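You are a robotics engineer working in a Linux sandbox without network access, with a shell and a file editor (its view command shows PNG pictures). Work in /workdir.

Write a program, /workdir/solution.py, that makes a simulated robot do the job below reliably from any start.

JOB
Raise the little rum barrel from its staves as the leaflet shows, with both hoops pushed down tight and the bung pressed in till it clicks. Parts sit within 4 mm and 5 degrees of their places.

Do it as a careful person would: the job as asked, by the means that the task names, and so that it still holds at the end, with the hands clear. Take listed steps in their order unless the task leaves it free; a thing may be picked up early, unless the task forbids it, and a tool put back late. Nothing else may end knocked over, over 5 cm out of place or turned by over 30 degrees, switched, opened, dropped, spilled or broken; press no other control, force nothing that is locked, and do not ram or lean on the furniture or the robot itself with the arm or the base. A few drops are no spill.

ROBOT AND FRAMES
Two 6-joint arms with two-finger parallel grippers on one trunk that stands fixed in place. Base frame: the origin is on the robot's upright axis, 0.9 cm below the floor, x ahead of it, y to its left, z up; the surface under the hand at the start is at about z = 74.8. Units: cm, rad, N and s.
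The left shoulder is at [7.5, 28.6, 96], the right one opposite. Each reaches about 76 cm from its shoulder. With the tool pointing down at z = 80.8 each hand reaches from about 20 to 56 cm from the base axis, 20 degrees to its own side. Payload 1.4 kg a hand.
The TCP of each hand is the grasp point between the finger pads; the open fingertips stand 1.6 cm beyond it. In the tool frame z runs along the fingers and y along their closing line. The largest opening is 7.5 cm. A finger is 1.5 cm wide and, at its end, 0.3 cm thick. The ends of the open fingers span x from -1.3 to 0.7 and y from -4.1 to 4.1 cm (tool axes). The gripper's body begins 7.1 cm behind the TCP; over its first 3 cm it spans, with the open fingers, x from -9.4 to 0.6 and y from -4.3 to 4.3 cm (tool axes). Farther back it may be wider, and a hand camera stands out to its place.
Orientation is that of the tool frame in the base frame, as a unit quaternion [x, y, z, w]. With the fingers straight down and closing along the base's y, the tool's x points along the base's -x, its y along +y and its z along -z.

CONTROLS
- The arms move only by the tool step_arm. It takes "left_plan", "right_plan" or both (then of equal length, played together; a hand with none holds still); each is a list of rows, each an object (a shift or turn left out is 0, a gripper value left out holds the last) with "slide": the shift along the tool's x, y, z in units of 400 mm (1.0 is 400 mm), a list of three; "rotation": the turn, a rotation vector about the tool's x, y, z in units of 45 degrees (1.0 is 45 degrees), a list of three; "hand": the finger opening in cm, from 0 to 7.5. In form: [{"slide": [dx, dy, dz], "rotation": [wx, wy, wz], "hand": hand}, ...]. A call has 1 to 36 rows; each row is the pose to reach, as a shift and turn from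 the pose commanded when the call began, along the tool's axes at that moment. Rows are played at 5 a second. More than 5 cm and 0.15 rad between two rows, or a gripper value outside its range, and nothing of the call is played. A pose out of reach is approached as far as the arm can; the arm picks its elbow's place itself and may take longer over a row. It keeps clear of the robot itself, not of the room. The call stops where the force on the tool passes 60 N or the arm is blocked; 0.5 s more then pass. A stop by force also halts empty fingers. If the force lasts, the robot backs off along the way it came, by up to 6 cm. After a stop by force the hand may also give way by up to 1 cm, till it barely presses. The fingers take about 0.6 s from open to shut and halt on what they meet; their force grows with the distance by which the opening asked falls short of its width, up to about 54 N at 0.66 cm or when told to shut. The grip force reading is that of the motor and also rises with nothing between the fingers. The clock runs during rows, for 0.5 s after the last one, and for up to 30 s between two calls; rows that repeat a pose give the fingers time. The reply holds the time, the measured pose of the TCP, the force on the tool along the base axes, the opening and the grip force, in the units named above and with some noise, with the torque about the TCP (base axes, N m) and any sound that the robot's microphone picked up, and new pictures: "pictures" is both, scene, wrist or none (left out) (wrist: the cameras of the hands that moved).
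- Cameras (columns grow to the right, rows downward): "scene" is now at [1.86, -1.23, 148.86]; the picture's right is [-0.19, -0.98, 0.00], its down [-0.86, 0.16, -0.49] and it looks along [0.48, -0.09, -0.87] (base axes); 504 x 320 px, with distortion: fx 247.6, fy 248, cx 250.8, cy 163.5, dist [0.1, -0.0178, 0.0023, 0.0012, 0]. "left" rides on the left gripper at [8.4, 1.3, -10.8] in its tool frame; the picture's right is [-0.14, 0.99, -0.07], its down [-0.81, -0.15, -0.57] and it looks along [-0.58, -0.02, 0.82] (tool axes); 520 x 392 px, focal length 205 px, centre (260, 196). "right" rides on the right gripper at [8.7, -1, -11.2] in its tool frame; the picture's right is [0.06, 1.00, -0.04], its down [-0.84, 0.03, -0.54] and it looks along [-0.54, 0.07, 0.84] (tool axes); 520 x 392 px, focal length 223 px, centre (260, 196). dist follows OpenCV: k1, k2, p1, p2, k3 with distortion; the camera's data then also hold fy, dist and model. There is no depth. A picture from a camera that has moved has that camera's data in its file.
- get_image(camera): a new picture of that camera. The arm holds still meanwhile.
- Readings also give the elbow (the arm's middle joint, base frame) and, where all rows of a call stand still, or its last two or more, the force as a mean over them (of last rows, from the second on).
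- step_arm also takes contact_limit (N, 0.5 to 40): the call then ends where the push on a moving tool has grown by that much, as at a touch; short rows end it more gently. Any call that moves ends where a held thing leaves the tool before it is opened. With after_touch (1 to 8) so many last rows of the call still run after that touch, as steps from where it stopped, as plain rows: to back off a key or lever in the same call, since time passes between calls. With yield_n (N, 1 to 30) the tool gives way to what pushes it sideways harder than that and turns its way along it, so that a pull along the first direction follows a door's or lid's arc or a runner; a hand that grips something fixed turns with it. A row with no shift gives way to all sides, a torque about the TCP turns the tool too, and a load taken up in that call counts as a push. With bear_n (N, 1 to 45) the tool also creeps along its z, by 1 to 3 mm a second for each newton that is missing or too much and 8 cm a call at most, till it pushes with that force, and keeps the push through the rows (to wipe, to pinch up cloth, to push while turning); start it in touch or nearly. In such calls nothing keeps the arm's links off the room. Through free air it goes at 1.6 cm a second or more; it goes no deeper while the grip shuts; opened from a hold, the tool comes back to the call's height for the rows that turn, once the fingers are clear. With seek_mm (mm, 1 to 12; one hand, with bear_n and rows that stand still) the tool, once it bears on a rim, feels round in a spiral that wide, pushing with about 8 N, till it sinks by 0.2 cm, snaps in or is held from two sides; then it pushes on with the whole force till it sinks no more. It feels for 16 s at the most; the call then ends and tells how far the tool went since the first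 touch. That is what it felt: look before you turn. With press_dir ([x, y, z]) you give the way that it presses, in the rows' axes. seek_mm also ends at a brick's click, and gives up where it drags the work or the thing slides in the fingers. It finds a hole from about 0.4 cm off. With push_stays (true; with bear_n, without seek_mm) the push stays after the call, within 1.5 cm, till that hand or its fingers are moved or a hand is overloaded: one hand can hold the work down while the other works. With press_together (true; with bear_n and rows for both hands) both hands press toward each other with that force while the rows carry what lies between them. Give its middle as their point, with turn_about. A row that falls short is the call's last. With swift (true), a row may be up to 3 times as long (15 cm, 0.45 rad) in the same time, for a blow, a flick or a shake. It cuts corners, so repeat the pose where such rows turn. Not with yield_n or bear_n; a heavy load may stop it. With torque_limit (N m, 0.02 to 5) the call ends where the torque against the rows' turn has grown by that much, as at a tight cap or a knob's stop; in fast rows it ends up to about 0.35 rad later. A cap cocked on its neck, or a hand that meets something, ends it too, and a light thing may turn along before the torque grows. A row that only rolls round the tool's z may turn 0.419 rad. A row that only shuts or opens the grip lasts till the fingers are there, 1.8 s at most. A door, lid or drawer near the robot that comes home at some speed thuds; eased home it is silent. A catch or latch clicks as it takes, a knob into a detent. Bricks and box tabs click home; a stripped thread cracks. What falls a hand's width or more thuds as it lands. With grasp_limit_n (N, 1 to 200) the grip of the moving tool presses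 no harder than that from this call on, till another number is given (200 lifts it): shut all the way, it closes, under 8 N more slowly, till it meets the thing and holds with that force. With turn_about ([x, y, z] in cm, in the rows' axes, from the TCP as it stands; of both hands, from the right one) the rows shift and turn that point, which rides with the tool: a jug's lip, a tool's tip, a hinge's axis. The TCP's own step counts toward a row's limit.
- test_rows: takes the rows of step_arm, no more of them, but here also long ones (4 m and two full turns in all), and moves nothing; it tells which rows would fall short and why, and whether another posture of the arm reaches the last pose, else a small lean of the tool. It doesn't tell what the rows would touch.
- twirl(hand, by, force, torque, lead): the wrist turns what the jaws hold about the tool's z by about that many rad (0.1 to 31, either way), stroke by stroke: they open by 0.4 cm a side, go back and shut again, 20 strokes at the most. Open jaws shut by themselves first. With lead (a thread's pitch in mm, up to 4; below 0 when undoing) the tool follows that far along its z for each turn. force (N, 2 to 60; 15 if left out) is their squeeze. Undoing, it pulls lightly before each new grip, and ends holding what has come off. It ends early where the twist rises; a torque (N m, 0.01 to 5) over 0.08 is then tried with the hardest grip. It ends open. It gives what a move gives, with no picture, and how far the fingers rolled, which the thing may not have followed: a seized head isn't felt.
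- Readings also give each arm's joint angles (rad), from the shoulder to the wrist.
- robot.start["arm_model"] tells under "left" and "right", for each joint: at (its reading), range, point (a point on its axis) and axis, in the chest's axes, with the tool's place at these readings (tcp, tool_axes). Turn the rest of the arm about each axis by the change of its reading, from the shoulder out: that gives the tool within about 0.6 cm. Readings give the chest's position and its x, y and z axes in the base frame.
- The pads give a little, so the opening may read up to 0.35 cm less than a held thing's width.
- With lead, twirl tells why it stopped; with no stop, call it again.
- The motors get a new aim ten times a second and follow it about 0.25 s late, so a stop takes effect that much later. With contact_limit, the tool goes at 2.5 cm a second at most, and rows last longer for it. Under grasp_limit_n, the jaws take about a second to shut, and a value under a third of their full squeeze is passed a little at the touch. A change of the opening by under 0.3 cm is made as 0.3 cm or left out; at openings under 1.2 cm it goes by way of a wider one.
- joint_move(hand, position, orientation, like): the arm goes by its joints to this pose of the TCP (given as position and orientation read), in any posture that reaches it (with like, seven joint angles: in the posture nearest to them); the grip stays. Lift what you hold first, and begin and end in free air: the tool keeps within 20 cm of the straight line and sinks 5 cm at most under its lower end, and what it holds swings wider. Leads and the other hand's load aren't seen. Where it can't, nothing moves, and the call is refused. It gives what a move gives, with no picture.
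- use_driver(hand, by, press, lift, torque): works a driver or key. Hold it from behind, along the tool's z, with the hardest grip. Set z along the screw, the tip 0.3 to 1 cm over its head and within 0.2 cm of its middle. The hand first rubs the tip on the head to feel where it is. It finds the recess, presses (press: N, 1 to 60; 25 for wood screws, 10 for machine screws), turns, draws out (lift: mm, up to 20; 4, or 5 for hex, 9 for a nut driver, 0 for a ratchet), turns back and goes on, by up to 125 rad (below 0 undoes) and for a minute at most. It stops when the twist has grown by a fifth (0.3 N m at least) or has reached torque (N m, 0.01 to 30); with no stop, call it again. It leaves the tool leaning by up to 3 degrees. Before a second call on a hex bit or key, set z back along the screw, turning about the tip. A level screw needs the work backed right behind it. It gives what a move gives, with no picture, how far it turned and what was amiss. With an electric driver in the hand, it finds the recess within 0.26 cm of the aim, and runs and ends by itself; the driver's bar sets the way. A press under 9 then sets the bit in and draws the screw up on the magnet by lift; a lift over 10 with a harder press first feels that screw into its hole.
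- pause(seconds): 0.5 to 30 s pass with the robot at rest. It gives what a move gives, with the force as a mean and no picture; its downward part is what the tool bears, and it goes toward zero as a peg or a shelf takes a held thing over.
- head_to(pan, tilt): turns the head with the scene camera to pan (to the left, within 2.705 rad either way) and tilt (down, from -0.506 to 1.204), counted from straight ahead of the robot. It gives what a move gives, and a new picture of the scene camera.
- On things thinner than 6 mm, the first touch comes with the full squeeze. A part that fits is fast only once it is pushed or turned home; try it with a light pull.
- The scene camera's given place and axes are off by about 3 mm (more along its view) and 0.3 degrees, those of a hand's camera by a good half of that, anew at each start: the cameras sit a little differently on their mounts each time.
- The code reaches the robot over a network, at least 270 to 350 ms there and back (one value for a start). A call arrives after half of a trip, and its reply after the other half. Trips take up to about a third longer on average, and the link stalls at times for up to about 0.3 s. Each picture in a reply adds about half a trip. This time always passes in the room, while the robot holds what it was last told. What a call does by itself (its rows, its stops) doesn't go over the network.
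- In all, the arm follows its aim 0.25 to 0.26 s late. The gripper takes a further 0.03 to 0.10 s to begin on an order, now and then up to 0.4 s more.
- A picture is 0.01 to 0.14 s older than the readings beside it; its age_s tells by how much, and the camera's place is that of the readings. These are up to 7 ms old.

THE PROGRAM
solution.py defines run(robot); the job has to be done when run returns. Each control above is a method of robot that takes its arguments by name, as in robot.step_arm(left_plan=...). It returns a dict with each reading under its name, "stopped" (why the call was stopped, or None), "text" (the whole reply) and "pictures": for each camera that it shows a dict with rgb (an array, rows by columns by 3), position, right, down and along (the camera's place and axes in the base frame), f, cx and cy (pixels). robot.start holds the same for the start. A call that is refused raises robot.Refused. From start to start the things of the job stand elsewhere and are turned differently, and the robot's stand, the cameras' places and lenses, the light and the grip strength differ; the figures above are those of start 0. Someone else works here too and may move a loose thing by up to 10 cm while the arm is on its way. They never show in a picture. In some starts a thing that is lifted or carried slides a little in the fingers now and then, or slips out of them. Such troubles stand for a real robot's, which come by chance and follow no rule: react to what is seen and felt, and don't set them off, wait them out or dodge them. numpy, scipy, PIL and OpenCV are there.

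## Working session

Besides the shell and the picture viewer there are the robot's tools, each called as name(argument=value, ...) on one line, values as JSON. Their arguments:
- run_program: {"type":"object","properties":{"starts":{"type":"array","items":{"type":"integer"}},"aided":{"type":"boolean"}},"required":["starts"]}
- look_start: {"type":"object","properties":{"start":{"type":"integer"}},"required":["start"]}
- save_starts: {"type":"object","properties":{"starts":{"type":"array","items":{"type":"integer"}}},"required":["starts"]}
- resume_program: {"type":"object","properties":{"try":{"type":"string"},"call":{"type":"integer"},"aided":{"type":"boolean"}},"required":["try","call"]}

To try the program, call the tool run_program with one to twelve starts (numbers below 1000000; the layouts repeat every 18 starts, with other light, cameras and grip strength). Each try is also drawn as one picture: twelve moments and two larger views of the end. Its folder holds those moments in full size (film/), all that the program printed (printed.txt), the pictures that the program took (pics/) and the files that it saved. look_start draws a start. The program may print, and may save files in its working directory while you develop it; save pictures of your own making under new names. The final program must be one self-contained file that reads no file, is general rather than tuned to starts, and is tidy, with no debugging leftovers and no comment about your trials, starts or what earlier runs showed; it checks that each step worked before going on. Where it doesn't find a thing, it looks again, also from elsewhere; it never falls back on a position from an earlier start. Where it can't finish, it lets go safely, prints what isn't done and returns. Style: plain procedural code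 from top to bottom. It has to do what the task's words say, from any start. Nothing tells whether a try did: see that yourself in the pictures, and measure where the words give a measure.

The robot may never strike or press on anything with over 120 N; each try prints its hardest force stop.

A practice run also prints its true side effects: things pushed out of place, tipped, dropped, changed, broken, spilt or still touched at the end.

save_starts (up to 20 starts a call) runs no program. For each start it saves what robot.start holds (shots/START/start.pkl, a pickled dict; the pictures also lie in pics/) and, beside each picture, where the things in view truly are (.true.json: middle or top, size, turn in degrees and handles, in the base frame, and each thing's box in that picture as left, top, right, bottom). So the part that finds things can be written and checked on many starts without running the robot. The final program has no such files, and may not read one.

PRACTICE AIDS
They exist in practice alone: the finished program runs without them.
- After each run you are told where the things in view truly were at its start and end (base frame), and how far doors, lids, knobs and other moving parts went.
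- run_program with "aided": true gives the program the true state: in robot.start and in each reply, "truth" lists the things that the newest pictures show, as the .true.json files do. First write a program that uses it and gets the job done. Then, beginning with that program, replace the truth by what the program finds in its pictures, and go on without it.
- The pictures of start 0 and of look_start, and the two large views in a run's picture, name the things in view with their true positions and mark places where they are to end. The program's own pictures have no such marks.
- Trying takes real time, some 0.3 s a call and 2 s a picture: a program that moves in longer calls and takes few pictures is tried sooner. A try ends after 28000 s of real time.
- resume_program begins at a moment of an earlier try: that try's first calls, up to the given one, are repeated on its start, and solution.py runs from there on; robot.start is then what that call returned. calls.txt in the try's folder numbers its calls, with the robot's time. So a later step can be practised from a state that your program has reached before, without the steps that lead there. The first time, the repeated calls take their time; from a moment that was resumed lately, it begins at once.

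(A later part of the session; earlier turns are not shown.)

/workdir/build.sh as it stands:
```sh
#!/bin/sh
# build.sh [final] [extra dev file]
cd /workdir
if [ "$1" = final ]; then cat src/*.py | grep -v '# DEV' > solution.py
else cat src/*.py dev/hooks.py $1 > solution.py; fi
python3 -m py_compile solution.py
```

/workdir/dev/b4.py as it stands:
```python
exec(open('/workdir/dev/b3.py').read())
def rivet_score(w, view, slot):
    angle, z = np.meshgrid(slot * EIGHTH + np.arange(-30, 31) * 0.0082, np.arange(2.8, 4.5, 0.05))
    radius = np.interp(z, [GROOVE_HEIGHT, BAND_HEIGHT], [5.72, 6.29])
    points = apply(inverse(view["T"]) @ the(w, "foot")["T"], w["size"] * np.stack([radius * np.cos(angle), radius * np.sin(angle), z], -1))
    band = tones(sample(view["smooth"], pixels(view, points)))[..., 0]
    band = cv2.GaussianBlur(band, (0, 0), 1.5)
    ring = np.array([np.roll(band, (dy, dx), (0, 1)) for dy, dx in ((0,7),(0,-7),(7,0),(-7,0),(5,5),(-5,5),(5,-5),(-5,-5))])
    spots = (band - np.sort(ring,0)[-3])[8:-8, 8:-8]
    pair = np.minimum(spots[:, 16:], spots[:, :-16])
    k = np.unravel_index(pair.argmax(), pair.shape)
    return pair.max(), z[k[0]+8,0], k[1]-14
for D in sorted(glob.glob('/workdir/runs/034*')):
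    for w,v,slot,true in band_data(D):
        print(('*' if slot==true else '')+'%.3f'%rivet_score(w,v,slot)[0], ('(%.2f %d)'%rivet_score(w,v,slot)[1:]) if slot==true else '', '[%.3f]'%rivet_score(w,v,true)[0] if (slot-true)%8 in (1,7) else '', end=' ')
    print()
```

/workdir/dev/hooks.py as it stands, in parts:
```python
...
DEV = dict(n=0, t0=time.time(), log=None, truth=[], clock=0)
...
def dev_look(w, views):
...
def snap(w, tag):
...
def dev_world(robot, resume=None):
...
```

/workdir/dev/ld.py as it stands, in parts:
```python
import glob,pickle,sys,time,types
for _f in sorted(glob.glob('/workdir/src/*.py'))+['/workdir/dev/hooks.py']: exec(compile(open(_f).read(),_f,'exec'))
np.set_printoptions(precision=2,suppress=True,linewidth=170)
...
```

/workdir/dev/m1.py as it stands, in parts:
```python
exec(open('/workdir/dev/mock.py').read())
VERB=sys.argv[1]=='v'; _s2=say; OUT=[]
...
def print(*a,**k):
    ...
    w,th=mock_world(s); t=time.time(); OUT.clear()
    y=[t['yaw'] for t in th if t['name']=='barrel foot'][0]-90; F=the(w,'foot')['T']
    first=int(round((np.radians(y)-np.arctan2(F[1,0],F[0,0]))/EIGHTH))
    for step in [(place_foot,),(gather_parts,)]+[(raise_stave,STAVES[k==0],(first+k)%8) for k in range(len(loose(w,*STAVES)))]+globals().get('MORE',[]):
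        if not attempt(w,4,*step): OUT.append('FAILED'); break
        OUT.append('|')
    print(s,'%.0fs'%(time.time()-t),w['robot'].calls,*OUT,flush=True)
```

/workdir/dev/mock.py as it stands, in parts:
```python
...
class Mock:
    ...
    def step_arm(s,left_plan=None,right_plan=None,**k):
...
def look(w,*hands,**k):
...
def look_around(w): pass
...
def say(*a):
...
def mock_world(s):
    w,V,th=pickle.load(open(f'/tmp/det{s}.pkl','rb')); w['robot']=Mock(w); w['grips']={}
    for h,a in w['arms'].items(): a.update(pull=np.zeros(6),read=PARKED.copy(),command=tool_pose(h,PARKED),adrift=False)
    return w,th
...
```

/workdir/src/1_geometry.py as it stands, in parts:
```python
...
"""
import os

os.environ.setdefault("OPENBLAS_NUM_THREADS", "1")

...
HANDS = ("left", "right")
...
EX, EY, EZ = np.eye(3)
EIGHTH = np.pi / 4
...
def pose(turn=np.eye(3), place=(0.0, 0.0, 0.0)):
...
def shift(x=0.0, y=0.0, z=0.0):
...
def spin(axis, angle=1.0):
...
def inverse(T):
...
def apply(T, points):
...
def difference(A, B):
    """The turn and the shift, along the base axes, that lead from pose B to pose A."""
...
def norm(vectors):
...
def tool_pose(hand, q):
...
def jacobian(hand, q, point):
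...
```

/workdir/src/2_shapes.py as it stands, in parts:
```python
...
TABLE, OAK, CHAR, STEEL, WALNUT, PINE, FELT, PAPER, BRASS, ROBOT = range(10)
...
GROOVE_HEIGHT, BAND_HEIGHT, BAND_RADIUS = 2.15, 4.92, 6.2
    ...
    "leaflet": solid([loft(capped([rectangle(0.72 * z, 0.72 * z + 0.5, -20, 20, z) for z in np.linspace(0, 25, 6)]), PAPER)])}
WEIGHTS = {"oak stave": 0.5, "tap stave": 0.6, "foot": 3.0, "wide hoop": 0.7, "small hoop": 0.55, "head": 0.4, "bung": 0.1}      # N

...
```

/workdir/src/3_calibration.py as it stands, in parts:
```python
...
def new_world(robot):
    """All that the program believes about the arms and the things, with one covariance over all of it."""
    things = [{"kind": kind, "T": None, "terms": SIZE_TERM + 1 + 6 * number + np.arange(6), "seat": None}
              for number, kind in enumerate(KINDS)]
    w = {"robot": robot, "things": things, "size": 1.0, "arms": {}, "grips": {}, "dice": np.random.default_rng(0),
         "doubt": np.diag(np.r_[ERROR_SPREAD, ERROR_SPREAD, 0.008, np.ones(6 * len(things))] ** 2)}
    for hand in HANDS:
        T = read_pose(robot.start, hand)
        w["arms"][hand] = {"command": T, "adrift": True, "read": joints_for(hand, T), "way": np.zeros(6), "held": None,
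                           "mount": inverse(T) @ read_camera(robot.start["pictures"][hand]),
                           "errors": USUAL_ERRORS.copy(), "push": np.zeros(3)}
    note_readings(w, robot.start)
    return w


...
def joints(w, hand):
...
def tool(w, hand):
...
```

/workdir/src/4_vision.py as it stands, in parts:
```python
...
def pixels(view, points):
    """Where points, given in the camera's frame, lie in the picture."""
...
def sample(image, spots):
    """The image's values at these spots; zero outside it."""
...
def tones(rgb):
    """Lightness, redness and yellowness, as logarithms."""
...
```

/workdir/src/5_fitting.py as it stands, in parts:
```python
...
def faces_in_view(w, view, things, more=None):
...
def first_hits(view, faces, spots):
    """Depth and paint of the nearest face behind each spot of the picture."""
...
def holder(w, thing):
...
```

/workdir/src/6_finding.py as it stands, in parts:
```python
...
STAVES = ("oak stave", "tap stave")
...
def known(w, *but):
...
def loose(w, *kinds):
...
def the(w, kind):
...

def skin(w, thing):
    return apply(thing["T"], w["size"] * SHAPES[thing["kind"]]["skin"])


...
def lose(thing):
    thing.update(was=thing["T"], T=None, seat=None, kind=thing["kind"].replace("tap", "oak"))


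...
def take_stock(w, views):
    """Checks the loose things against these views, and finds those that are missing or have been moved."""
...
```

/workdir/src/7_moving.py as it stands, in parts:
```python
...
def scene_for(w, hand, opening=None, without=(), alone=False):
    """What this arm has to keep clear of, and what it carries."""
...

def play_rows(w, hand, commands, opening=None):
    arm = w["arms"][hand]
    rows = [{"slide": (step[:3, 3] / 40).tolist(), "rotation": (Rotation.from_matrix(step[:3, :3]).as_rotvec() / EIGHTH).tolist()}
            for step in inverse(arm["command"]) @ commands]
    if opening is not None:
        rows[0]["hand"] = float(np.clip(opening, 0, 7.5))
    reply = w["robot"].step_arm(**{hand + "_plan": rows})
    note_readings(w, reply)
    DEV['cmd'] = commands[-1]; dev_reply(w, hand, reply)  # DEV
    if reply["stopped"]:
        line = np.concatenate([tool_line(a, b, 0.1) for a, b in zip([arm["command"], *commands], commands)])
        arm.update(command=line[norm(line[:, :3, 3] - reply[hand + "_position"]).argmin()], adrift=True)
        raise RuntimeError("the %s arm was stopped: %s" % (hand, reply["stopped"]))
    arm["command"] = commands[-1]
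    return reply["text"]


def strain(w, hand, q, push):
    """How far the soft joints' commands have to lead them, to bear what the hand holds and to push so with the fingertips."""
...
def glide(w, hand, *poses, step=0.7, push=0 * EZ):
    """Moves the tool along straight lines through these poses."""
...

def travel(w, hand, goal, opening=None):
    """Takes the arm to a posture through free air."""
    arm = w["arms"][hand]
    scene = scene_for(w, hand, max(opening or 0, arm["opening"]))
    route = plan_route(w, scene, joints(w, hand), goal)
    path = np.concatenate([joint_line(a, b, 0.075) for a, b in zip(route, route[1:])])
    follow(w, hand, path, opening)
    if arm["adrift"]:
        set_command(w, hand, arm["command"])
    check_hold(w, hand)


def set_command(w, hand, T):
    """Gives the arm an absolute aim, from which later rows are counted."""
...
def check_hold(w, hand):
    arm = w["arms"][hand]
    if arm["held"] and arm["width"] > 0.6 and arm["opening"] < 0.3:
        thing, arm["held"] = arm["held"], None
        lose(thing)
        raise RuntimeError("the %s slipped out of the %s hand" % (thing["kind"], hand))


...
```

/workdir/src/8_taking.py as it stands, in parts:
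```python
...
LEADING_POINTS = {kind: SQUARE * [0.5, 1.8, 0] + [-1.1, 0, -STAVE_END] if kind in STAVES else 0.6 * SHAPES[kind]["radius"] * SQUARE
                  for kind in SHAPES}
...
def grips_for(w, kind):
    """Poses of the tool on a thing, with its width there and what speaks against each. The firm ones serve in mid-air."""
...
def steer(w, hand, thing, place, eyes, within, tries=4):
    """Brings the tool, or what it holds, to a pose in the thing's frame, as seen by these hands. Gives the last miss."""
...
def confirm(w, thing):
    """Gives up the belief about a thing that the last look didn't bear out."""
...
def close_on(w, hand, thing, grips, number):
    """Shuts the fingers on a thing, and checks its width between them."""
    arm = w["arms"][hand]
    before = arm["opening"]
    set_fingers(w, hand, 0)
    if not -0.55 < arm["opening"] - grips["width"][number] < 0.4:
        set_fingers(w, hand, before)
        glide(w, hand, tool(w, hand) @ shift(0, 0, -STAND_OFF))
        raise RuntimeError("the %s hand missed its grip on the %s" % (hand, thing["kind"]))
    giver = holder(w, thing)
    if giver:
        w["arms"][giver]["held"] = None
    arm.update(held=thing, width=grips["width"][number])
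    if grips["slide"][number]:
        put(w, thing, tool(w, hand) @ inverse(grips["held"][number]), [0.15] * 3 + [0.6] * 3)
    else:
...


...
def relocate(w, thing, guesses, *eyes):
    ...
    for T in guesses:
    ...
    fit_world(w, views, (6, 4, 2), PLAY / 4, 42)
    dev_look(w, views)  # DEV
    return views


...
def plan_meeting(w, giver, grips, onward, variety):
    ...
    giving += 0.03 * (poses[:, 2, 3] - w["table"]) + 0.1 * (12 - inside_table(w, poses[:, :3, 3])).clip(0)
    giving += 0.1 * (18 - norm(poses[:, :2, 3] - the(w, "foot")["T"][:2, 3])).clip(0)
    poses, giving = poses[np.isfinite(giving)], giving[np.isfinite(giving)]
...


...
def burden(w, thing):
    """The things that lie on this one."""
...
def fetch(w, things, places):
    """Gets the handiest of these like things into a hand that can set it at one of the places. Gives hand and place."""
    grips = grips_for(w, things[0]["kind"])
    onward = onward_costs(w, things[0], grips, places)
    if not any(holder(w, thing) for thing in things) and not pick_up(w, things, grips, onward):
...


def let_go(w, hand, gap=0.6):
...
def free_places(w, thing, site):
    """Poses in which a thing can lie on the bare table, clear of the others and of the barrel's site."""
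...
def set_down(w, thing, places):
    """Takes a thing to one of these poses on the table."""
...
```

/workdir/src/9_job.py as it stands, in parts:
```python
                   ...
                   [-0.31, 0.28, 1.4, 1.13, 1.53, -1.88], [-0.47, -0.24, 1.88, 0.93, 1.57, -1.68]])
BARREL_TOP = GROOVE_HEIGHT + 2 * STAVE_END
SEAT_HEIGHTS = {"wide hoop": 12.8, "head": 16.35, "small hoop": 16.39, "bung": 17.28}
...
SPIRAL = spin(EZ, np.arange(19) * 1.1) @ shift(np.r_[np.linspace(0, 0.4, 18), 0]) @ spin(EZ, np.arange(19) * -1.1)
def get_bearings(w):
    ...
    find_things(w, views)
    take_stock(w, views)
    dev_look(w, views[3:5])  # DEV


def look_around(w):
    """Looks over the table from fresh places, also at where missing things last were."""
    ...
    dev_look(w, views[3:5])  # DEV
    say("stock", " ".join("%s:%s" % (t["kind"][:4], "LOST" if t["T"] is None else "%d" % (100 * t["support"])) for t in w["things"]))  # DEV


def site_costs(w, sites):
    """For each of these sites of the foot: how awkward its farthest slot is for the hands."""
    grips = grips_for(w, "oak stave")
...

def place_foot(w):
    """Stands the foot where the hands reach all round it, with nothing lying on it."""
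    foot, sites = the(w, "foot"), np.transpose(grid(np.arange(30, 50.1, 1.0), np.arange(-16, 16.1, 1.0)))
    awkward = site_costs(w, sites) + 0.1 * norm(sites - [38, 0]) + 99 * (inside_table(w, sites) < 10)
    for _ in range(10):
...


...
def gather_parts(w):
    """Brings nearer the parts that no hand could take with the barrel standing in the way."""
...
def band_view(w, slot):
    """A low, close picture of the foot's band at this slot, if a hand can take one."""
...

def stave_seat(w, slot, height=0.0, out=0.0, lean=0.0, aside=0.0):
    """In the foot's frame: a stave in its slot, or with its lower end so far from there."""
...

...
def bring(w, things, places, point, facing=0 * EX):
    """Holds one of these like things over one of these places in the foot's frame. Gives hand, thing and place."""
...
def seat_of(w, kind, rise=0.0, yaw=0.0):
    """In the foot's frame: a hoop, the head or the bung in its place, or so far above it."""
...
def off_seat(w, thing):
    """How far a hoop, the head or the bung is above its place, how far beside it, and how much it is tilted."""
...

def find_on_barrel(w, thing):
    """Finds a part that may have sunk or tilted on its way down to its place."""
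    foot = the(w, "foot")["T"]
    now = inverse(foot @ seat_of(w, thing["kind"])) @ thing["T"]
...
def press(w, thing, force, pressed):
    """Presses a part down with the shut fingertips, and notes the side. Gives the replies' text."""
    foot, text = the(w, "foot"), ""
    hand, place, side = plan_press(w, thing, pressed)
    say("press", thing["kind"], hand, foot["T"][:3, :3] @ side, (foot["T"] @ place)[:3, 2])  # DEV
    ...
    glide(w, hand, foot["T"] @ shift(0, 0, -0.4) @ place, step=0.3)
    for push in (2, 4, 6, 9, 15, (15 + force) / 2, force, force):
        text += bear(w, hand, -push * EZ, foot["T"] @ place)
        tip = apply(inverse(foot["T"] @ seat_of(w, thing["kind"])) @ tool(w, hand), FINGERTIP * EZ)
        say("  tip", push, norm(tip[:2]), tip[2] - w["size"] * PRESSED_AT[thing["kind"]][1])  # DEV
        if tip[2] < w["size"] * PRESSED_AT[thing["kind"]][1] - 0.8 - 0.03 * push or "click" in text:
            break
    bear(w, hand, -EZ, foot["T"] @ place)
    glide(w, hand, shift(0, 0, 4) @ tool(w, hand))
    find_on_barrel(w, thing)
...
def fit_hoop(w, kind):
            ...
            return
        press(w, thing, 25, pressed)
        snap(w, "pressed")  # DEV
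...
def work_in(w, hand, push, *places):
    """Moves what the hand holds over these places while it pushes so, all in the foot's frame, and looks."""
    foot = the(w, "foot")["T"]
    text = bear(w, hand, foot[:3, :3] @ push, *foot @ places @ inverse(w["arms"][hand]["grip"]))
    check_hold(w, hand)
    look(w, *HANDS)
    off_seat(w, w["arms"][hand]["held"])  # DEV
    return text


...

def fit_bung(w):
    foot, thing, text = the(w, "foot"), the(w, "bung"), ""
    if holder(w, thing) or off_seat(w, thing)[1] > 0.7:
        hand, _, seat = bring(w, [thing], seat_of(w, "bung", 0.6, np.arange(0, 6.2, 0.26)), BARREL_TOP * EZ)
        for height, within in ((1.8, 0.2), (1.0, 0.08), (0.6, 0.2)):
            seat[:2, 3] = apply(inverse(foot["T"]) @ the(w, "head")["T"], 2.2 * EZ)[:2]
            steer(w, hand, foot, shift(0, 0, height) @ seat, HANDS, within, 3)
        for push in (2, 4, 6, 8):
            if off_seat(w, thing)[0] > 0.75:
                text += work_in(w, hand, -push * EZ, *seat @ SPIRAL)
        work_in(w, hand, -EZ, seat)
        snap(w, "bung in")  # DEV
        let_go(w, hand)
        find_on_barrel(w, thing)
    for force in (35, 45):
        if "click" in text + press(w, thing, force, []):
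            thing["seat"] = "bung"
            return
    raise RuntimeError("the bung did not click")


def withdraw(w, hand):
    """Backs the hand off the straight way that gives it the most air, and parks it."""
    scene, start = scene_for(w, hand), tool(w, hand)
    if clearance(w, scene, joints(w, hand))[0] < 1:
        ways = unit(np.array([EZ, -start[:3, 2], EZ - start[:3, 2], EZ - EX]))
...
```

```bash
cd /workdir && cat > dev/ed.py <<'EOF'
import glob,re
def sub(old,new,count=1):
    hits=[f for f in glob.glob('/workdir/src/*.py') if old in open(f).read()]
    assert len(hits)==1 and (count==0 or open(hits[0]).read().count(old)==count),(old[:60],hits,[open(h).read().count(old) for h in hits])
    s=open(hits[0]).read(); open(hits[0],'w').write(s.replace(old,new))
def fn(name,new):
    """replace a whole function"""
    for f in glob.glob('/workdir/src/*.py'):
        s=open(f).read(); m=re.search(r'^def %s\(.*?(?=\n\n\n|\n?\Z)'%name,s,re.S|re.M)
        if m:
            s=s[:m.start()]+new.strip('\n')+s[m.end():]
            open(f,'w').write(s if new.strip() else s.replace('\n\n\n\n\n\n','\n\n\n').rstrip('\n')+'\n'); return
    assert 0,name
EOF
cat > /tmp/e.py <<'EOF'
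exec(open('/workdir/dev/ed.py').read())
sub('"foot": 3.0','"foot": 4.5')
sub('def play_rows(w, hand, commands, opening=None):','def play_rows(w, hand, commands, opening=None, **manner):')
sub('step_arm(**{hand + "_plan": rows})','step_arm(**{hand + "_plan": rows}, **manner)')
sub('''def travel(w, hand, goal''','''def push_down(w, hand, T, force):
    """Pushes down at this pose. What would take too long a lead of the joints, the robot's own pressing adds."""
    arm, q = w["arms"][hand], joints(w, hand)
    give = strain(w, hand, q, -EZ) - strain(w, hand, q, 0 * EZ)
    led = min(force, 0.24 / abs(give).max(), 13 / norm(jacobian(hand, q, T[:3, 3])[3:] @ give))
    text = "" if arm["adrift"] else bear(w, hand, -led * EZ, T)
    if force > led + 2:
        arm["adrift"] = True
        text += play_rows(w, hand, [arm["command"]] * 12, bear_n=float(force), push_stays=True, press_dir=(-arm["command"][2, :3]).tolist())
    return text


def ease_off(w, hand):
    """Ends a push, with the tool staying where it is."""
    w["arms"][hand]["push"] = 0 * EZ
    if not set_command(w, hand, tool_pose(hand, w["arms"][hand]["read"])):
        glide(w, hand, tool(w, hand))


def travel(w, hand, goal''')
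sub('''    if arm["held"] and arm["width"] > 0.6 and arm["opening"] < 0.3:''','''    if arm["held"] and arm["opening"] < min(arm["width"] / 4, 0.3):''')
sub('''    if not -0.55 < arm["opening"] - grips["width"][number] < 0.4:''','''    if not max(grips["width"][number] - 0.55, 0.08) < arm["opening"] < grips["width"][number] + 0.4:''')
sub('''    for push in (2, 4, 6, 9, 15, (15 + force) / 2, force, force):
        text += bear(w, hand, -push * EZ, foot["T"] @ place)
''','''    for push in (2, 4, 6, 9, *range(force % 6 + 12, force + 1, 6)):
        push_down(w, hand, foot["T"] @ place, push)
''')
sub(''' - 0.8 - 0.03 * push or "click" in text:
            break
    bear(w, hand, -EZ, foot["T"] @ place)
''',''' - 0.8 - 0.03 * push:
            break
    ease_off(w, hand)
''')
sub('''    find_on_barrel(w, thing)
    return text
''','''    find_on_barrel(w, thing)
''')
sub(''' and notes the side. Gives the replies' text."""
    foot, text = the(w, "foot"), ""
''',''' and notes the side."""
    foot = the(w, "foot")
''')
sub('press(w, thing, 25, pressed)','press(w, thing, 25 if len(pressed) < 4 else 38, pressed)')
sub('''    text = bear(w, hand, foot[:3, :3] @ push''','''    bear(w, hand, foot[:3, :3] @ push''')
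sub('''    off_seat(w, w["arms"][hand]["held"])  # DEV
    return text
''','''    off_seat(w, w["arms"][hand]["held"])  # DEV
''')
fn('fit_bung','''
def fit_bung(w):
    """Feels the bung into the head's hole and, with the fingers still on it, presses harder and harder till it clicks."""
    foot, thing = the(w, "foot"), the(w, "bung")
    hand, _, seat = bring(w, [thing], seat_of(w, "bung", 1.0, np.arange(0, 6.2, 0.26)), BARREL_TOP * EZ)
    for height, within in ((1.4, 0.2), (0.6, 0.08), (0.2, 0.2)):
        seat[:2, 3] = apply(inverse(foot["T"]) @ the(w, "head")["T"], 2.2 * EZ)[:2]
        steer(w, hand, foot, shift(0, 0, height) @ seat, HANDS, within, 3)
    for push in (3, 4, 6, 8):
        work_in(w, hand, -push * EZ, *seat @ SPIRAL[:1 if push == 3 else None])
        if off_seat(w, thing)[0] < 1.2 * w["size"] and norm((inverse(foot["T"] @ seat) @ thing["T"])[:2, 3]) < 0.25:
            break
    else:
        raise RuntimeError("the bung did not find its hole")
    snap(w, "bung in")  # DEV
    place = foot["T"] @ seat @ inverse(w["arms"][hand]["grip"])
    clicked = any(re.search("snap|click", push_down(w, hand, place, push)) for push in range(9, 46, 4))
    ease_off(w, hand)
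    let_go(w, hand)
    find_on_barrel(w, thing)
    if off_seat(w, thing)[0] > (0.45 if clicked else 0.15):
        raise RuntimeError("the bung did not click home")
    thing["seat"] = "bung"
''')
sub('import os\n','import os\nimport re\n')
sub('''def stave_seat(w, slot, height''','''def rivet_score(w, view, slot):
    """How clearly the view shows two bright dots side by side on the foot's band at this slot."""
    angle, z = np.meshgrid(slot * EIGHTH + np.arange(-20, 21) * 0.0082, np.arange(3.1, 4.3, 0.05))
    radius = np.interp(z, [GROOVE_HEIGHT, BAND_HEIGHT], [5.72, 6.29])
    points = w["size"] * np.stack([radius * np.cos(angle), radius * np.sin(angle), z], -1)
    spots = pixels(view, apply(inverse(view["T"]) @ the(w, "foot")["T"], points))
    paint = first_hits(view, faces_in_view(w, view, known(w)), spots[::4, ::4].reshape(-1, 2))[1]
    if (paint != STEEL).any() or not sample(view["clear"], spots).all():
        return 0.0
    band = cv2.GaussianBlur(tones(sample(view["smooth"], spots))[..., 0], (0, 0), 1.5)
    around = [np.roll(band, np.round(7 * way[:2]).astype(int), (0, 1)) for way in spin(EZ, np.arange(8) * EIGHTH)[:, 0]]
    dots = (band - np.sort(around, 0)[-3])[7:-7, 7:-7]
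    return np.clip(np.minimum(dots[:, 16:], dots[:, :-16]).max() - 0.02, 0, 0.1)


def find_rivets(w):
    """Counts the foot's slots from the one over the rivets of its band. Where they can't be seen, turns the foot."""
    foot, scores = the(w, "foot"), np.zeros(8)
    for slot in range(8):
        for view in band_view(w, slot) if scores.max() < 0.15 else ():
            for near in (slot - 1, slot, (slot + 1) % 8):
                scores[near] += rivet_score(w, view, near)
    say("rivets", scores * 100)  # DEV
    if scores.max() < 0.025 + 1.5 * np.sort(scores)[-2]:
        if not burden(w, foot):
            set_down(w, foot, foot["T"] @ spin(EZ, np.r_[1.2:5.1:0.26]))
        raise RuntimeError("the foot's rivets were not to be seen")
    foot["T"] = foot["T"] @ spin(EZ, scores.argmax() * EIGHTH)
    say("rivets off by", [(t['yaw'] - 90 - np.degrees(np.arctan2(foot["T"][1, 0], foot["T"][0, 0])) + 180) % 360 - 180 for t in DEV["truth"] if t["name"] == "barrel foot"])  # DEV
    foot["seat"] = "foot"
    note_seats(w)


def ready_foot(w):
    if not w["site chosen"]:
        place_foot(w)
        w["site chosen"] = True
    find_rivets(w)


def note_seats(w):
    """Notes which staves stand in which slots of the foot."""
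    seats = the(w, "foot")["T"] @ stave_seat(w, np.arange(8))
    for thing in known(w):
        if thing["kind"] in STAVES and not holder(w, thing):
            marks = w["size"] * LEADING_POINTS[thing["kind"]]
            miss = norm(apply(seats, marks) - apply(thing["T"], marks)).max(1)
            thing["seat"] = int(miss.argmin()) if miss.min() < 0.65 and thing["T"][2, 2] > 0.97 else None


def stave_seat(w, slot, height''')
fn('raise_stave','''
def raise_stave(w, slot):
    foot, seat = the(w, "foot"), stave_seat(w, slot)
    things = loose(w, STAVES[slot == 0])
    astray = [thing for thing in things if norm(thing["T"][:2, 3] - foot["T"][:2, 3]) < 8 or holder(w, thing)]
    hand, thing, _ = bring(w, astray or things, seat[None], apply(seat, -3 * EZ), seat[:3, 0])
    steer(w, hand, foot, stave_seat(w, slot, 3.6, 1.0, 0.04), HANDS, 0.2)
    steer(w, hand, foot, stave_seat(w, slot, 3.3, 0.25, 0.04), HANDS, 0.12)
    steer(w, hand, foot, stave_seat(w, slot, 1.7, 0.2, 0.03), HANDS, 0.1)
    steer(w, hand, foot, stave_seat(w, slot, 0.7, 0.1, 0.02), HANDS, 0.15, 2)
    steer(w, hand, foot, stave_seat(w, slot, -0.2, 0.0, 0.01), HANDS, 0.3, 2)
    let_go(w, hand)
    look(w, *HANDS)
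    say("seated", slot, difference(inverse(foot["T"] @ stave_seat(w, slot)) @ thing["T"], pose()) * [57, 57, 57, 1, 1, 1], thing["support"])  # DEV
    confirm(w, thing)
    note_seats(w)
    if thing["seat"] != slot:
        raise RuntimeError("the %s does not stand in its slot" % thing["kind"])
''')
fn('attempt','''
def lay_aside(w, keep=()):
    """Empties the hands of all but these things."""
    for arm in w["arms"].values():
        if arm["held"] and not any(arm["held"] is thing for thing in keep):
            set_down(w, arm["held"], free_places(w, arm["held"], site_of(w)))


def recover(w, kind, troubles):
    """Before a step that needs such a part: clears the hands away, and looks for what is missing or may have moved."""
    for hand in sorted(HANDS, key=lambda hand: bool(w["arms"][hand]["held"])):
        withdraw(w, hand)
    if troubles % 3 == 0 < troubles:
        lay_aside(w, [the(w, "foot")])
    unsought = any(thing["T"] is None and thing["sought"] < 2 for thing in w["things"])
    if unsought or troubles % 2 == 0 < troubles or the(w, "foot")["T"] is None or not loose(w, kind):
        look_around(w)
    if not loose(w, kind):
        raise RuntimeError("no %s was found" % kind)


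def steps_left(w):
    """The steps still to do, in the leaflet's order: what each is called, the part that it needs, and how it is done."""
    steps = {"foot": ("foot", "foot", ready_foot)}
    steps |= {slot: ("stave %d" % (slot + 1), STAVES[slot == 0], raise_stave, slot) for slot in range(8)}
    for kind, *how in (("wide hoop", fit_hoop, "wide hoop"), ("head", fit_head), ("small hoop", fit_hoop, "small hoop"), ("bung", fit_bung)):
        steps[kind] = (kind, kind, *how)
    return [step for seat, step in steps.items() if not any(thing["seat"] == seat for thing in w["things"])]


def attempt(w, step, *details):
    """Tells whether the step went through without a trouble."""
    try:
        step(w, *details)
    except (RuntimeError, w["robot"].Refused) as trouble:
        say("TROUBLE", trouble, traceback.format_exc().count("File"), [l.split()[-1] for l in traceback.format_exc().split("\\n") if "File" in l])  # DEV
        print("Trouble:", trouble)
        return False
    return True


def build(w):
    """Does the steps in their order. A step that runs into trouble is begun anew from what is then seen."""
    troubles = 0
    for _ in range(60):
        if not steps_left(w) or troubles > MOST_TROUBLES:
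            return
        name, kind, *how = steps_left(w)[0]
        snap(w, "step " + name)  # DEV
        if attempt(w, recover, kind, troubles) and (steps_left(w)[0][0] != name or attempt(w, *how)):
            troubles = 0
        else:
            troubles += 1


def run(robot):
    w = new_world(robot)
    get_bearings(w)
    build(w)
    any(attempt(w, lay_aside) for _ in range(3))
    for hand in HANDS:
        attempt(w, withdraw, hand)
    if steps_left(w):
        print("Not done:", ", ".join(step[0] for step in steps_left(w)))
''')
sub('BARREL_TOP = GROOVE','MOST_TROUBLES = 7\nBARREL_TOP = GROOVE')
sub('"seat": None}\n              for number','"seat": None, "sought": 0}\n              for number')
sub('"grips": {}, "dice"','"grips": {}, "site chosen": False, "dice"')
sub('T=None, seat=None, kind','T=None, seat=None, sought=0, kind')
sub('''    take_stock(w, views)
    dev_look(w, views[3:5])  # DEV
    say("stock"''','''    take_stock(w, views)
    for thing in w["things"]:
        thing["sought"] += 1
    dev_look(w, views)  # DEV
    say("stock"''')
sub('''for t in w["things"]))  # DEV
''','''for t in w["things"]))  # DEV
    if the(w, "foot")["T"] is None:
        raise RuntimeError("no foot was found")
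    note_seats(w)
''')
sub('''    dev_look(w, views[3:5])  # DEV
''','''    dev_look(w, views)  # DEV
    say("stock", " ".join("%s:%s" % (t["kind"][:4], "LOST" if t["T"] is None else "%d" % (100 * t["support"])) for t in w["things"]))  # DEV
''')
sub('''def skin(w, thing):''','''def site_of(w):
    """Where on the table the foot stands, or last stood."""
    foot = the(w, "foot")
    return (foot["was"] if foot["T"] is None else foot["T"])[:2, 3]


def skin(w, thing):''')
sub('the(w, "foot")["T"][:2, 3]','site_of(w)',3)
sub('''    grips = grips_for(w, things[0]["kind"])
    onward =''','''    lay_aside(w, things)
    grips = grips_for(w, things[0]["kind"])
    onward =''')
sub('''    scene, start = scene_for(w, hand), tool(w, hand)
''','''    if w["arms"][hand]["push"].any():
        ease_off(w, hand)
    scene, start = scene_for(w, hand), tool(w, hand)
''')
sub('''        place_foot(w)
        w["site chosen"] = True
''','''        place_foot(w)
        gather_parts(w)
        w["site chosen"] = True
''')
EOF
python3 /tmp/e.py && cat > dev/r1.py <<'EOF'
RESUME = None
MOST_TROUBLES = 4
def run(robot):
    w = dev_world(robot, RESUME)
    try:
        if not RESUME: get_bearings(w)
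        build(w)
        say('LEFT', [s[0] for s in steps_left(w)])
        if not steps_left(w):
            for hand in HANDS: attempt(w, withdraw, hand)
        snap(w, 'end')
    except Exception:
        say(traceback.format_exc())
EOF
python3 - <<'EOF'
s=open('/workdir/dev/mock.py').read()
s=s.replace("a.update(pull=np.zeros(6),","a.update(push=np.zeros(3),").replace("w['grips']={}\n","w['grips']={}; w['site chosen']=False\n    for t in w['things']: t['sought']=2\n")
s+='''
def find_rivets(w): the(w,'foot')['seat']='foot'
def find_on_barrel(w,thing): thing['T']=the(w,'foot')['T']@seat_of(w,thing['kind'])
def bear(w,hand,push,*poses): glide(w,hand,*poses); return 'snap'
'''
open('/workdir/dev/mock.py','w').write(s)
s=open('/workdir/dev/m1.py').read()
a=s.index("    y=[t['yaw']"); b=s.index("    print(s,")
s=s[:a]+"    MOST_TROUBLES=3; build(w); OUT.append([x[0] for x in steps_left(w)][:1])\n"+s[b:]
s=s.replace("    _s2(*a)","    if a[0]=='SNAP' and a[1].startswith('step'): OUT.append('|'+(a[1][-1] if 'stave' in a[1] else a[1][5:9]))\n    _s2(*a)")
open('/workdir/dev/m1.py','w').write(s)
EOF
./build.sh dev/r1.py; cat dev/all.sh; head -12 dev/ld.py; (python3 dev/m1.py q 15 & python3 dev/m1.py q 8; wait)
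```

```text
cd /workdir; python3 $1 $2 0 1 2 3 4 5 6 7 8 > /tmp/a.txt 2>&1 & python3 $1 $2 9 10 11 12 13 14 15 16 17 >/tmp/b.txt 2>&1; wait; cat /tmp/a.txt /tmp/b.txt
import glob,pickle,sys,time,types
for _f in sorted(glob.glob('/workdir/src/*.py'))+['/workdir/dev/hooks.py']: exec(compile(open(_f).read(),_f,'exec'))
np.set_printoptions(precision=2,suppress=True,linewidth=170)
def load(D):
    st,log=pickle.load(open(f'/workdir/runs/{D}/log.pkl','rb'))
    w=new_world(types.SimpleNamespace(start=st)); views=[]; th={}
    for l in log:
        note_readings(w,l['r'])
        if l['r'].get('pictures'):
            views.append(new_view(w,l['h'],l['r']['pictures'][l['h']]))
            for t in l['r']['truth']: th[t['name'],tuple(t['centre'])]=t
    return w,views,list(th.values())
15 56s 459 |foot |1 p p |2 p |3 p |4 p |5 p p p |6 p p p p p [no hand can bring the oak stave to its place bring/fetch] |6 p |7 p p |8 p p |wide |head |smal |bung []
8 74s 448 |foot set:foot47,6 p set:oak 49,-37 p set:oak 33,0 |1 p p |2 p |3 p |4 p |5 p p p |6 p |7 p |8 p p |wide |head |smal |bung [no hand could take the bung as it lay bring/fetch] |bung [no hand could take the bung as it lay bring/fetch] |bung [no hand could take the bung as it lay bring/fetch] |bung [no hand could take the bung as it lay bring/fetch] ['bung']
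```

```bash
cd /workdir && df -h . | tail -1; du -sh runs; du -sh runs/034_start31 runs/034_start31/*/; free -m | head -2
```

```text
/dev/vda        252G  5.6G   76G   7% /
1.5G	runs
37M	runs/034_start31
               total        used        free      shared  buff/cache   available
Mem:            3984         355        3451          13         404        3629
```

run_program(starts=[18,21,22,23,32,34], aided=true)

```text
start 18: the program ran to its end; ended at 3230 s after 1629 calls; force stops 0; side effects: none; picture: runs/037_start18/film.png
truly, at the start (base frame, cm): barrel foot middle [49.0, -12.4, 77.5], turned -20.0 degrees; tap stave middle [34.3, 2.5, 76.5], turned -153.0 degrees; oak stave middle [66.8, 2.4, 76.0], turned -36.0 degrees; oak stave middle [53.8, 5.9, 79.4], turned -34.0 degrees; oak stave middle [67.4, 15.6, 76.0], turned -107.0 degrees; oak stave middle [29.2, -19.1, 76.0], turned -53.0 degrees; oak stave middle [44.9, -30.8, 84.0], turned -103.0 degrees; oak stave middle [44.6, -46.1, 76.5], turned -125.0 degrees; oak stave middle [63.0, -11.4, 76.0], turned -139.0 degrees; wide hoop middle [42.7, 26.5, 75.7], turned -96.0 degrees; small hoop middle [49.0, -51.4, 75.6], turned 148.0 degrees; barrel head middle [32.7, -9.1, 76.0], turned -89.0 degrees; barrel bung middle [26.5, -44.4, 76.3], turned 42.0 degrees; bung block middle [30.2, -34.6, 75.9], turned -143.0 degrees; stave block middle [48.5, -31.5, 76.5], turned -102.0 degrees; stave block middle [49.0, 4.5, 76.5], turned -100.0 degrees
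truly, at the end (base frame, cm): barrel foot middle [49.3, -13.0, 77.5], turned -15.0 degrees; tap stave middle [47.5, -20.4, 85.7], turned -14.0 degrees; oak stave middle [46.6, -8.1, 85.7], turned -150.0 degrees; oak stave middle [52.3, -18.0, 85.7], turned 30.0 degrees; oak stave middle [44.4, -16.0, 85.7], turned -60.0 degrees; oak stave middle [43.9, -11.6, 85.7], turned -105.0 degrees; oak stave middle [50.9, -7.4, 85.7], turned 165.0 degrees; oak stave middle [54.4, -10.1, 85.7], turned -60.0 degrees; oak stave middle [55.0, -14.5, 85.7], turned 76.0 degrees; wide hoop middle [49.3, -12.8, 91.0], turned -81.0 degrees; small hoop middle [49.1, -51.4, 75.6], turned 147.0 degrees; barrel head middle [32.7, -9.1, 76.0], turned -89.0 degrees; barrel bung middle [26.5, -44.4, 76.3], turned 42.0 degrees; bung block middle [30.2, -34.6, 75.9], turned -143.0 degrees; stave block middle [48.5, -31.5, 76.5], turned -102.0 degrees
Trouble: the wide hoop would not go down
Trouble: the wide hoop would not go down

start 21: the program ran to its end; ended at 1782 s after 1010 calls; force stops 0; side effects: none; picture: runs/037_start21/film.png
truly, at the start (base frame, cm): barrel foot middle [45.2, 3.3, 76.9], turned 6.0 degrees; tap stave middle [31.7, 22.2, 82.9], turned -89.0 degrees; oak stave middle [22.5, 21.7, 75.6], turned 93.0 degrees; oak stave middle [57.3, 33.4, 75.6], turned -56.0 degrees; oak stave middle [59.7, 18.9, 75.5], turned 21.0 degrees; oak stave middle [24.1, -2.4, 75.5], turned 32.0 degrees; oak stave middle [25.1, -13.2, 75.6], turned -149.0 degrees; oak stave middle [56.8, 7.1, 75.5], turned 178.0 degrees; oak stave middle [59.7, -7.6, 75.6], turned 162.0 degrees; wide hoop middle [50.0, -34.1, 75.3], turned 28.0 degrees; small hoop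 middle [36.1, 41.3, 75.1], turned -139.0 degrees; barrel head middle [25.2, 11.4, 75.6], turned -67.0 degrees; barrel bung middle [46.7, -20.2, 75.8], turned -70.0 degrees; stave block middle [43.2, -12.5, 75.9], turned -89.0 degrees; bung block middle [33.5, -29.3, 75.5], turned -59.0 degrees; stave block middle [42.3, 22.5, 75.9], turned -89.0 degrees
truly, at the end (base frame, cm): barrel foot middle [45.2, 3.3, 76.9], turned 6.0 degrees; tap stave middle [49.8, 8.8, 84.5], turned 141.0 degrees; oak stave middle [40.0, 2.7, 84.6], turned -84.0 degrees; oak stave middle [42.0, -0.8, 84.6], turned -38.0 degrees; oak stave middle [41.1, 6.7, 84.6], turned -130.0 degrees; oak stave middle [46.0, -2.0, 84.6], turned -173.0 degrees; oak stave middle [44.7, 8.6, 84.6], turned -174.0 degrees; oak stave middle [50.8, 3.9, 84.6], turned 96.0 degrees; oak stave middle [49.6, 0.0, 84.6], turned 51.0 degrees; wide hoop middle [45.5, 3.7, 89.7], turned 113.0 degrees; small hoop middle [36.1, 41.3, 75.1], turned -139.0 degrees; barrel head middle [25.2, 11.4, 75.6], turned -67.0 degrees; barrel bung middle [46.7, -20.2, 75.8], turned -70.0 degrees; bung block middle [33.5, -29.3, 75.5], turned -59.0 degrees; stave block middle [42.4, 22.8, 75.9], turned -90.0 degrees; stave block middle [43.2, -12.5, 75.9], turned -89.0 degrees
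Trouble: the wide hoop is not where it was thought to be
Trouble: no wide hoop was found

start 22: the program ran to its end; ended at 2043 s after 1053 calls; force stops 1, the hardest at 60 N; side effects: none; picture: runs/037_start22/film.png
truly, at the start (base frame, cm): barrel foot middle [43.8, 11.3, 76.3], turned -67.0 degrees; tap stave middle [26.4, 27.5, 76.8], turned -144.0 degrees; oak stave middle [58.1, 32.6, 75.0], turned -166.0 degrees; oak stave middle [47.2, 37.2, 75.0], turned 71.0 degrees; oak stave middle [33.4, 33.4, 75.2], turned 110.0 degrees; oak stave middle [25.9, -10.1, 75.0], turned 95.0 degrees; oak stave middle [64.2, -9.4, 75.0], turned -28.0 degrees; oak stave middle [55.1, -16.9, 75.0], turned 59.0 degrees; oak stave middle [60.6, 5.1, 75.0], turned -87.0 degrees; wide hoop middle [47.3, 55.5, 74.7], turned 83.0 degrees; small hoop middle [63.7, -29.0, 74.6], turned -114.0 degrees; barrel head middle [28.7, 9.4, 75.0], turned 103.0 degrees; barrel bung middle [44.5, -21.1, 75.2], turned -138.0 degrees; stave block middle [41.8, 27.4, 77.4], turned -82.0 degrees; bung block middle [36.3, -18.7, 74.9], turned -71.0 degrees; stave block middle [46.9, -7.1, 77.4], turned -81.0 degrees
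truly, at the end (base frame, cm): barrel foot middle [43.8, 11.3, 76.3], turned -67.0 degrees; tap stave middle [37.5, 8.8, 83.5], turned -68.0 degrees; oak stave middle [48.7, 9.3, 83.5], turned 68.0 degrees; oak stave middle [45.8, 16.2, 83.5], turned 158.0 degrees; oak stave middle [41.8, 16.2, 83.5], turned -157.0 degrees; oak stave middle [48.7, 13.3, 83.5], turned 112.0 degrees; oak stave middle [83.0, -17.4, 75.0], turned 170.0 degrees; oak stave middle [45.8, 6.5, 83.5], turned 22.0 degrees; oak stave middle [41.8, 6.6, 83.5], turned -23.0 degrees; wide hoop middle [47.3, 55.5, 74.7], turned 83.0 degrees; small hoop middle [63.7, -29.0, 74.6], turned -114.0 degrees; barrel head middle [28.7, 9.4, 75.0], turned 103.0 degrees; barrel bung middle [44.5, -21.1, 75.2], turned -138.0 degrees; stave block middle [41.7, 27.4, 77.4], turned -81.0 degrees; bung block middle [36.3, -18.7, 74.9], turned -71.0 degrees
Trouble: the left hand missed its grip on the tap stave
Trouble: the left arm was stopped: stopped in row 1 (left hand): the force on the tool passed its limit at 60 N (the readings are from after the stop); the commanded pose is now the measured one
Trouble: the oak stave is not where it was thought to be
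Trouble: the oak stave is not where it was thought to be
Trouble: the right hand missed its grip on the oak stave
Trouble: no hand could take the oak stave as it lay
Trouble: no hand could take the oak stave as it lay
Trouble: no hand could take the oak stave as it lay

start 23: the program ran to its end; ended at 721 s after 307 calls; force stops 0; side effects: cask stave is still touched; picture: runs/037_start23/film.png
truly, at the start (base frame, cm): barrel foot middle [44.3, -6.2, 76.8], turned -107.0 degrees; tap stave middle [36.5, 22.4, 75.9], turned -130.0 degrees; oak stave middle [56.4, 21.2, 75.4], turned -133.0 degrees; oak stave middle [66.0, 24.4, 75.4], turned 103.0 degrees; oak stave middle [64.4, 25.1, 76.7], turned 173.0 degrees; oak stave middle [22.2, -12.4, 75.5], turned -5.0 degrees; oak stave middle [55.7, -19.0, 75.4], turned -142.0 degrees; oak stave middle [56.3, -6.2, 75.4], turned -170.0 degrees; oak stave middle [54.1, -28.2, 75.4], turned 13.0 degrees; wide hoop middle [49.1, -52.0, 75.1], turned 34.0 degrees; small hoop middle [45.7, 35.0, 74.9], turned 108.0 degrees; barrel head middle [24.6, -2.6, 75.4], turned -52.0 degrees; barrel bung middle [22.8, -28.8, 75.7], turned -93.0 degrees; stave block middle [40.8, -26.9, 78.1], turned -142.0 degrees; bung block middle [20.6, -36.5, 75.3], turned -93.0 degrees; stave block middle [40.4, 9.0, 75.8], turned -93.0 degrees
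truly, at the end (base frame, cm): barrel foot middle [33.1, -1.9, 76.8], turned -120.0 degrees; tap stave middle [26.5, 2.0, 84.8], turned -120.0 degrees; oak stave middle [56.4, 21.2, 75.4], turned -133.0 degrees; oak stave middle [64.4, 25.1, 76.7], turned 173.0 degrees; oak stave middle [21.0, -12.5, 75.5], turned 14.0 degrees; oak stave middle [55.7, -19.4, 75.4], turned -141.0 degrees; oak stave middle [35.4, 45.7, 100.0], turned 24.0 degrees; oak stave middle [54.1, -28.2, 75.4], turned 13.0 degrees; wide hoop middle [49.1, -52.0, 75.1], turned 34.0 degrees; small hoop middle [45.7, 35.0, 74.9], turned 108.0 degrees; barrel head middle [19.7, -2.3, 75.4], turned -34.0 degrees; barrel bung middle [22.8, -28.8, 75.7], turned -93.0 degrees; stave block middle [40.8, -26.9, 78.1], turned -142.0 degrees; bung block middle [20.6, -36.5, 75.3], turned -93.0 degrees
Trouble: the oak stave is not where it was thought to be
Trouble: no hand can bring the oak stave to its place
Trouble: no tap stave was found
Trouble: no tap stave was found
Trouble: no tap stave was found
Trouble: the right hand missed its grip on the oak stave
Trouble: no tap stave was found

start 32: the program ran to its end; ended at 277 s after 107 calls; force stops 0; side effects: none; picture: runs/037_start32/film.png
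truly, at the start (base frame, cm): barrel foot middle [58.7, -0.7, 77.1], turned 107.0 degrees; tap stave middle [51.5, 21.3, 82.8], turned 0.0 degrees; oak stave middle [66.7, 23.6, 75.6], turned -161.0 degrees; oak stave middle [30.0, 17.6, 75.6], turned 44.0 degrees; oak stave middle [45.2, 35.6, 75.6], turned 2.0 degrees; oak stave middle [39.0, 6.4, 75.6], turned -61.0 degrees; oak stave middle [28.3, -19.0, 75.6], turned -36.0 degrees; oak stave middle [62.4, -26.6, 75.8], turned 1.0 degrees; oak stave middle [61.7, -33.6, 75.7], turned -85.0 degrees; wide hoop middle [55.9, 32.6, 75.3], turned -93.0 degrees; small hoop middle [48.2, -34.3, 75.1], turned -101.0 degrees; barrel head middle [30.9, -1.8, 75.6], turned -2.0 degrees; barrel bung middle [33.7, -22.5, 75.9], turned -120.0 degrees; stave block middle [47.8, -16.7, 76.0], turned -96.0 degrees; bung block middle [35.4, -29.3, 75.5], turned -58.0 degrees; stave block middle [51.2, 18.2, 76.0], turned -96.0 degrees
truly, at the end (base frame, cm): barrel foot middle [58.7, -0.7, 77.1], turned 107.0 degrees; tap stave middle [51.5, 21.3, 82.8], turned 0.0 degrees; oak stave middle [66.7, 23.6, 75.6], turned -161.0 degrees; oak stave middle [45.2, 35.6, 75.6], turned 2.0 degrees; oak stave middle [39.0, 6.3, 75.6], turned -63.0 degrees; oak stave middle [28.3, -19.0, 75.6], turned -36.0 degrees; oak stave middle [62.4, -26.6, 75.8], turned 1.0 degrees; oak stave middle [61.7, -33.6, 75.7], turned -85.0 degrees; wide hoop middle [55.9, 32.6, 75.3], turned -93.0 degrees; small hoop middle [48.2, -34.3, 75.1], turned -101.0 degrees; barrel head middle [30.9, -1.8, 75.6], turned -2.0 degrees; barrel bung middle [33.7, -22.5, 75.9], turned -120.0 degrees; bung block middle [35.4, -29.3, 75.5], turned -58.0 degrees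; stave block middle [47.8, -16.7, 76.0], turned -96.0 degrees
Trouble: the left arm was stopped: stopped in row 7 (left hand): the held thing left the tool; the commanded pose is now the measured one
Trouble: the oak stave slipped out of the left hand
Trouble: the left hand missed its grip on the oak stave
Trouble: out of the left arm's reach
Trouble: out of the left arm's reach

start 34: the program ran to its end; ended at 933 s after 329 calls; force stops 0; side effects: none; picture: runs/037_start34/film.png
truly, at the start (base frame, cm): barrel foot middle [41.5, 0.1, 76.3], turned -100.0 degrees; tap stave middle [26.2, 12.6, 76.5], turned -150.0 degrees; oak stave middle [22.3, 28.3, 74.9], turned -104.0 degrees; oak stave middle [42.3, 17.7, 82.4], turned -66.0 degrees; oak stave middle [55.3, 11.5, 74.9], turned 159.0 degrees; oak stave middle [58.4, -22.8, 74.9], turned 15.0 degrees; oak stave middle [60.1, -5.2, 74.9], turned -18.0 degrees; oak stave middle [45.5, -16.5, 82.4], turned -89.0 degrees; oak stave middle [58.9, -15.6, 76.5], turned -87.0 degrees; wide hoop middle [53.1, -40.0, 74.7], turned -55.0 degrees; small hoop middle [40.3, 36.4, 74.5], turned 64.0 degrees; barrel head middle [23.8, -6.4, 75.0], turned -33.0 degrees; barrel bung middle [26.8, -24.7, 75.2], turned 11.0 degrees; bung block middle [28.5, -35.8, 74.9], turned -121.0 degrees; stave block middle [43.5, -16.5, 75.3], turned -88.0 degrees; stave block middle [40.4, 16.9, 75.3], turned -66.0 degrees
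truly, at the end (base frame, cm): barrel foot middle [36.6, -2.7, 76.3], turned 48.0 degrees; tap stave middle [30.3, 44.3, 76.6], turned -46.0 degrees; oak stave middle [22.3, 28.3, 74.9], turned -104.0 degrees; oak stave middle [42.3, 17.7, 82.4], turned -66.0 degrees; oak stave middle [55.3, 11.5, 74.9], turned 159.0 degrees; oak stave middle [60.4, -23.1, 74.9], turned -1.0 degrees; oak stave middle [60.2, -4.9, 74.9], turned -16.0 degrees; oak stave middle [52.5, -18.2, 82.0], turned -92.0 degrees; oak stave middle [60.8, -15.7, 77.0], turned -86.0 degrees; wide hoop middle [53.1, -40.0, 74.7], turned -55.0 degrees; small hoop middle [40.3, 36.4, 74.5], turned 64.0 degrees; barrel head middle [23.7, -6.4, 75.0], turned -33.0 degrees; barrel bung middle [26.8, -24.7, 75.2], turned 11.0 degrees; bung block middle [28.5, -35.8, 74.9], turned -121.0 degrees; stave block middle [40.4, 16.9, 75.3], turned -66.0 degrees; stave block middle [46.9, -16.5, 75.3], turned -88.0 degrees
Trouble: the foot is not where it was thought to be
Trouble: the foot's rivets were not to be seen
Trouble: the foot's rivets were not to be seen
Trouble: the foot's rivets were not to be seen
Trouble: the foot's rivets were not to be seen
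```

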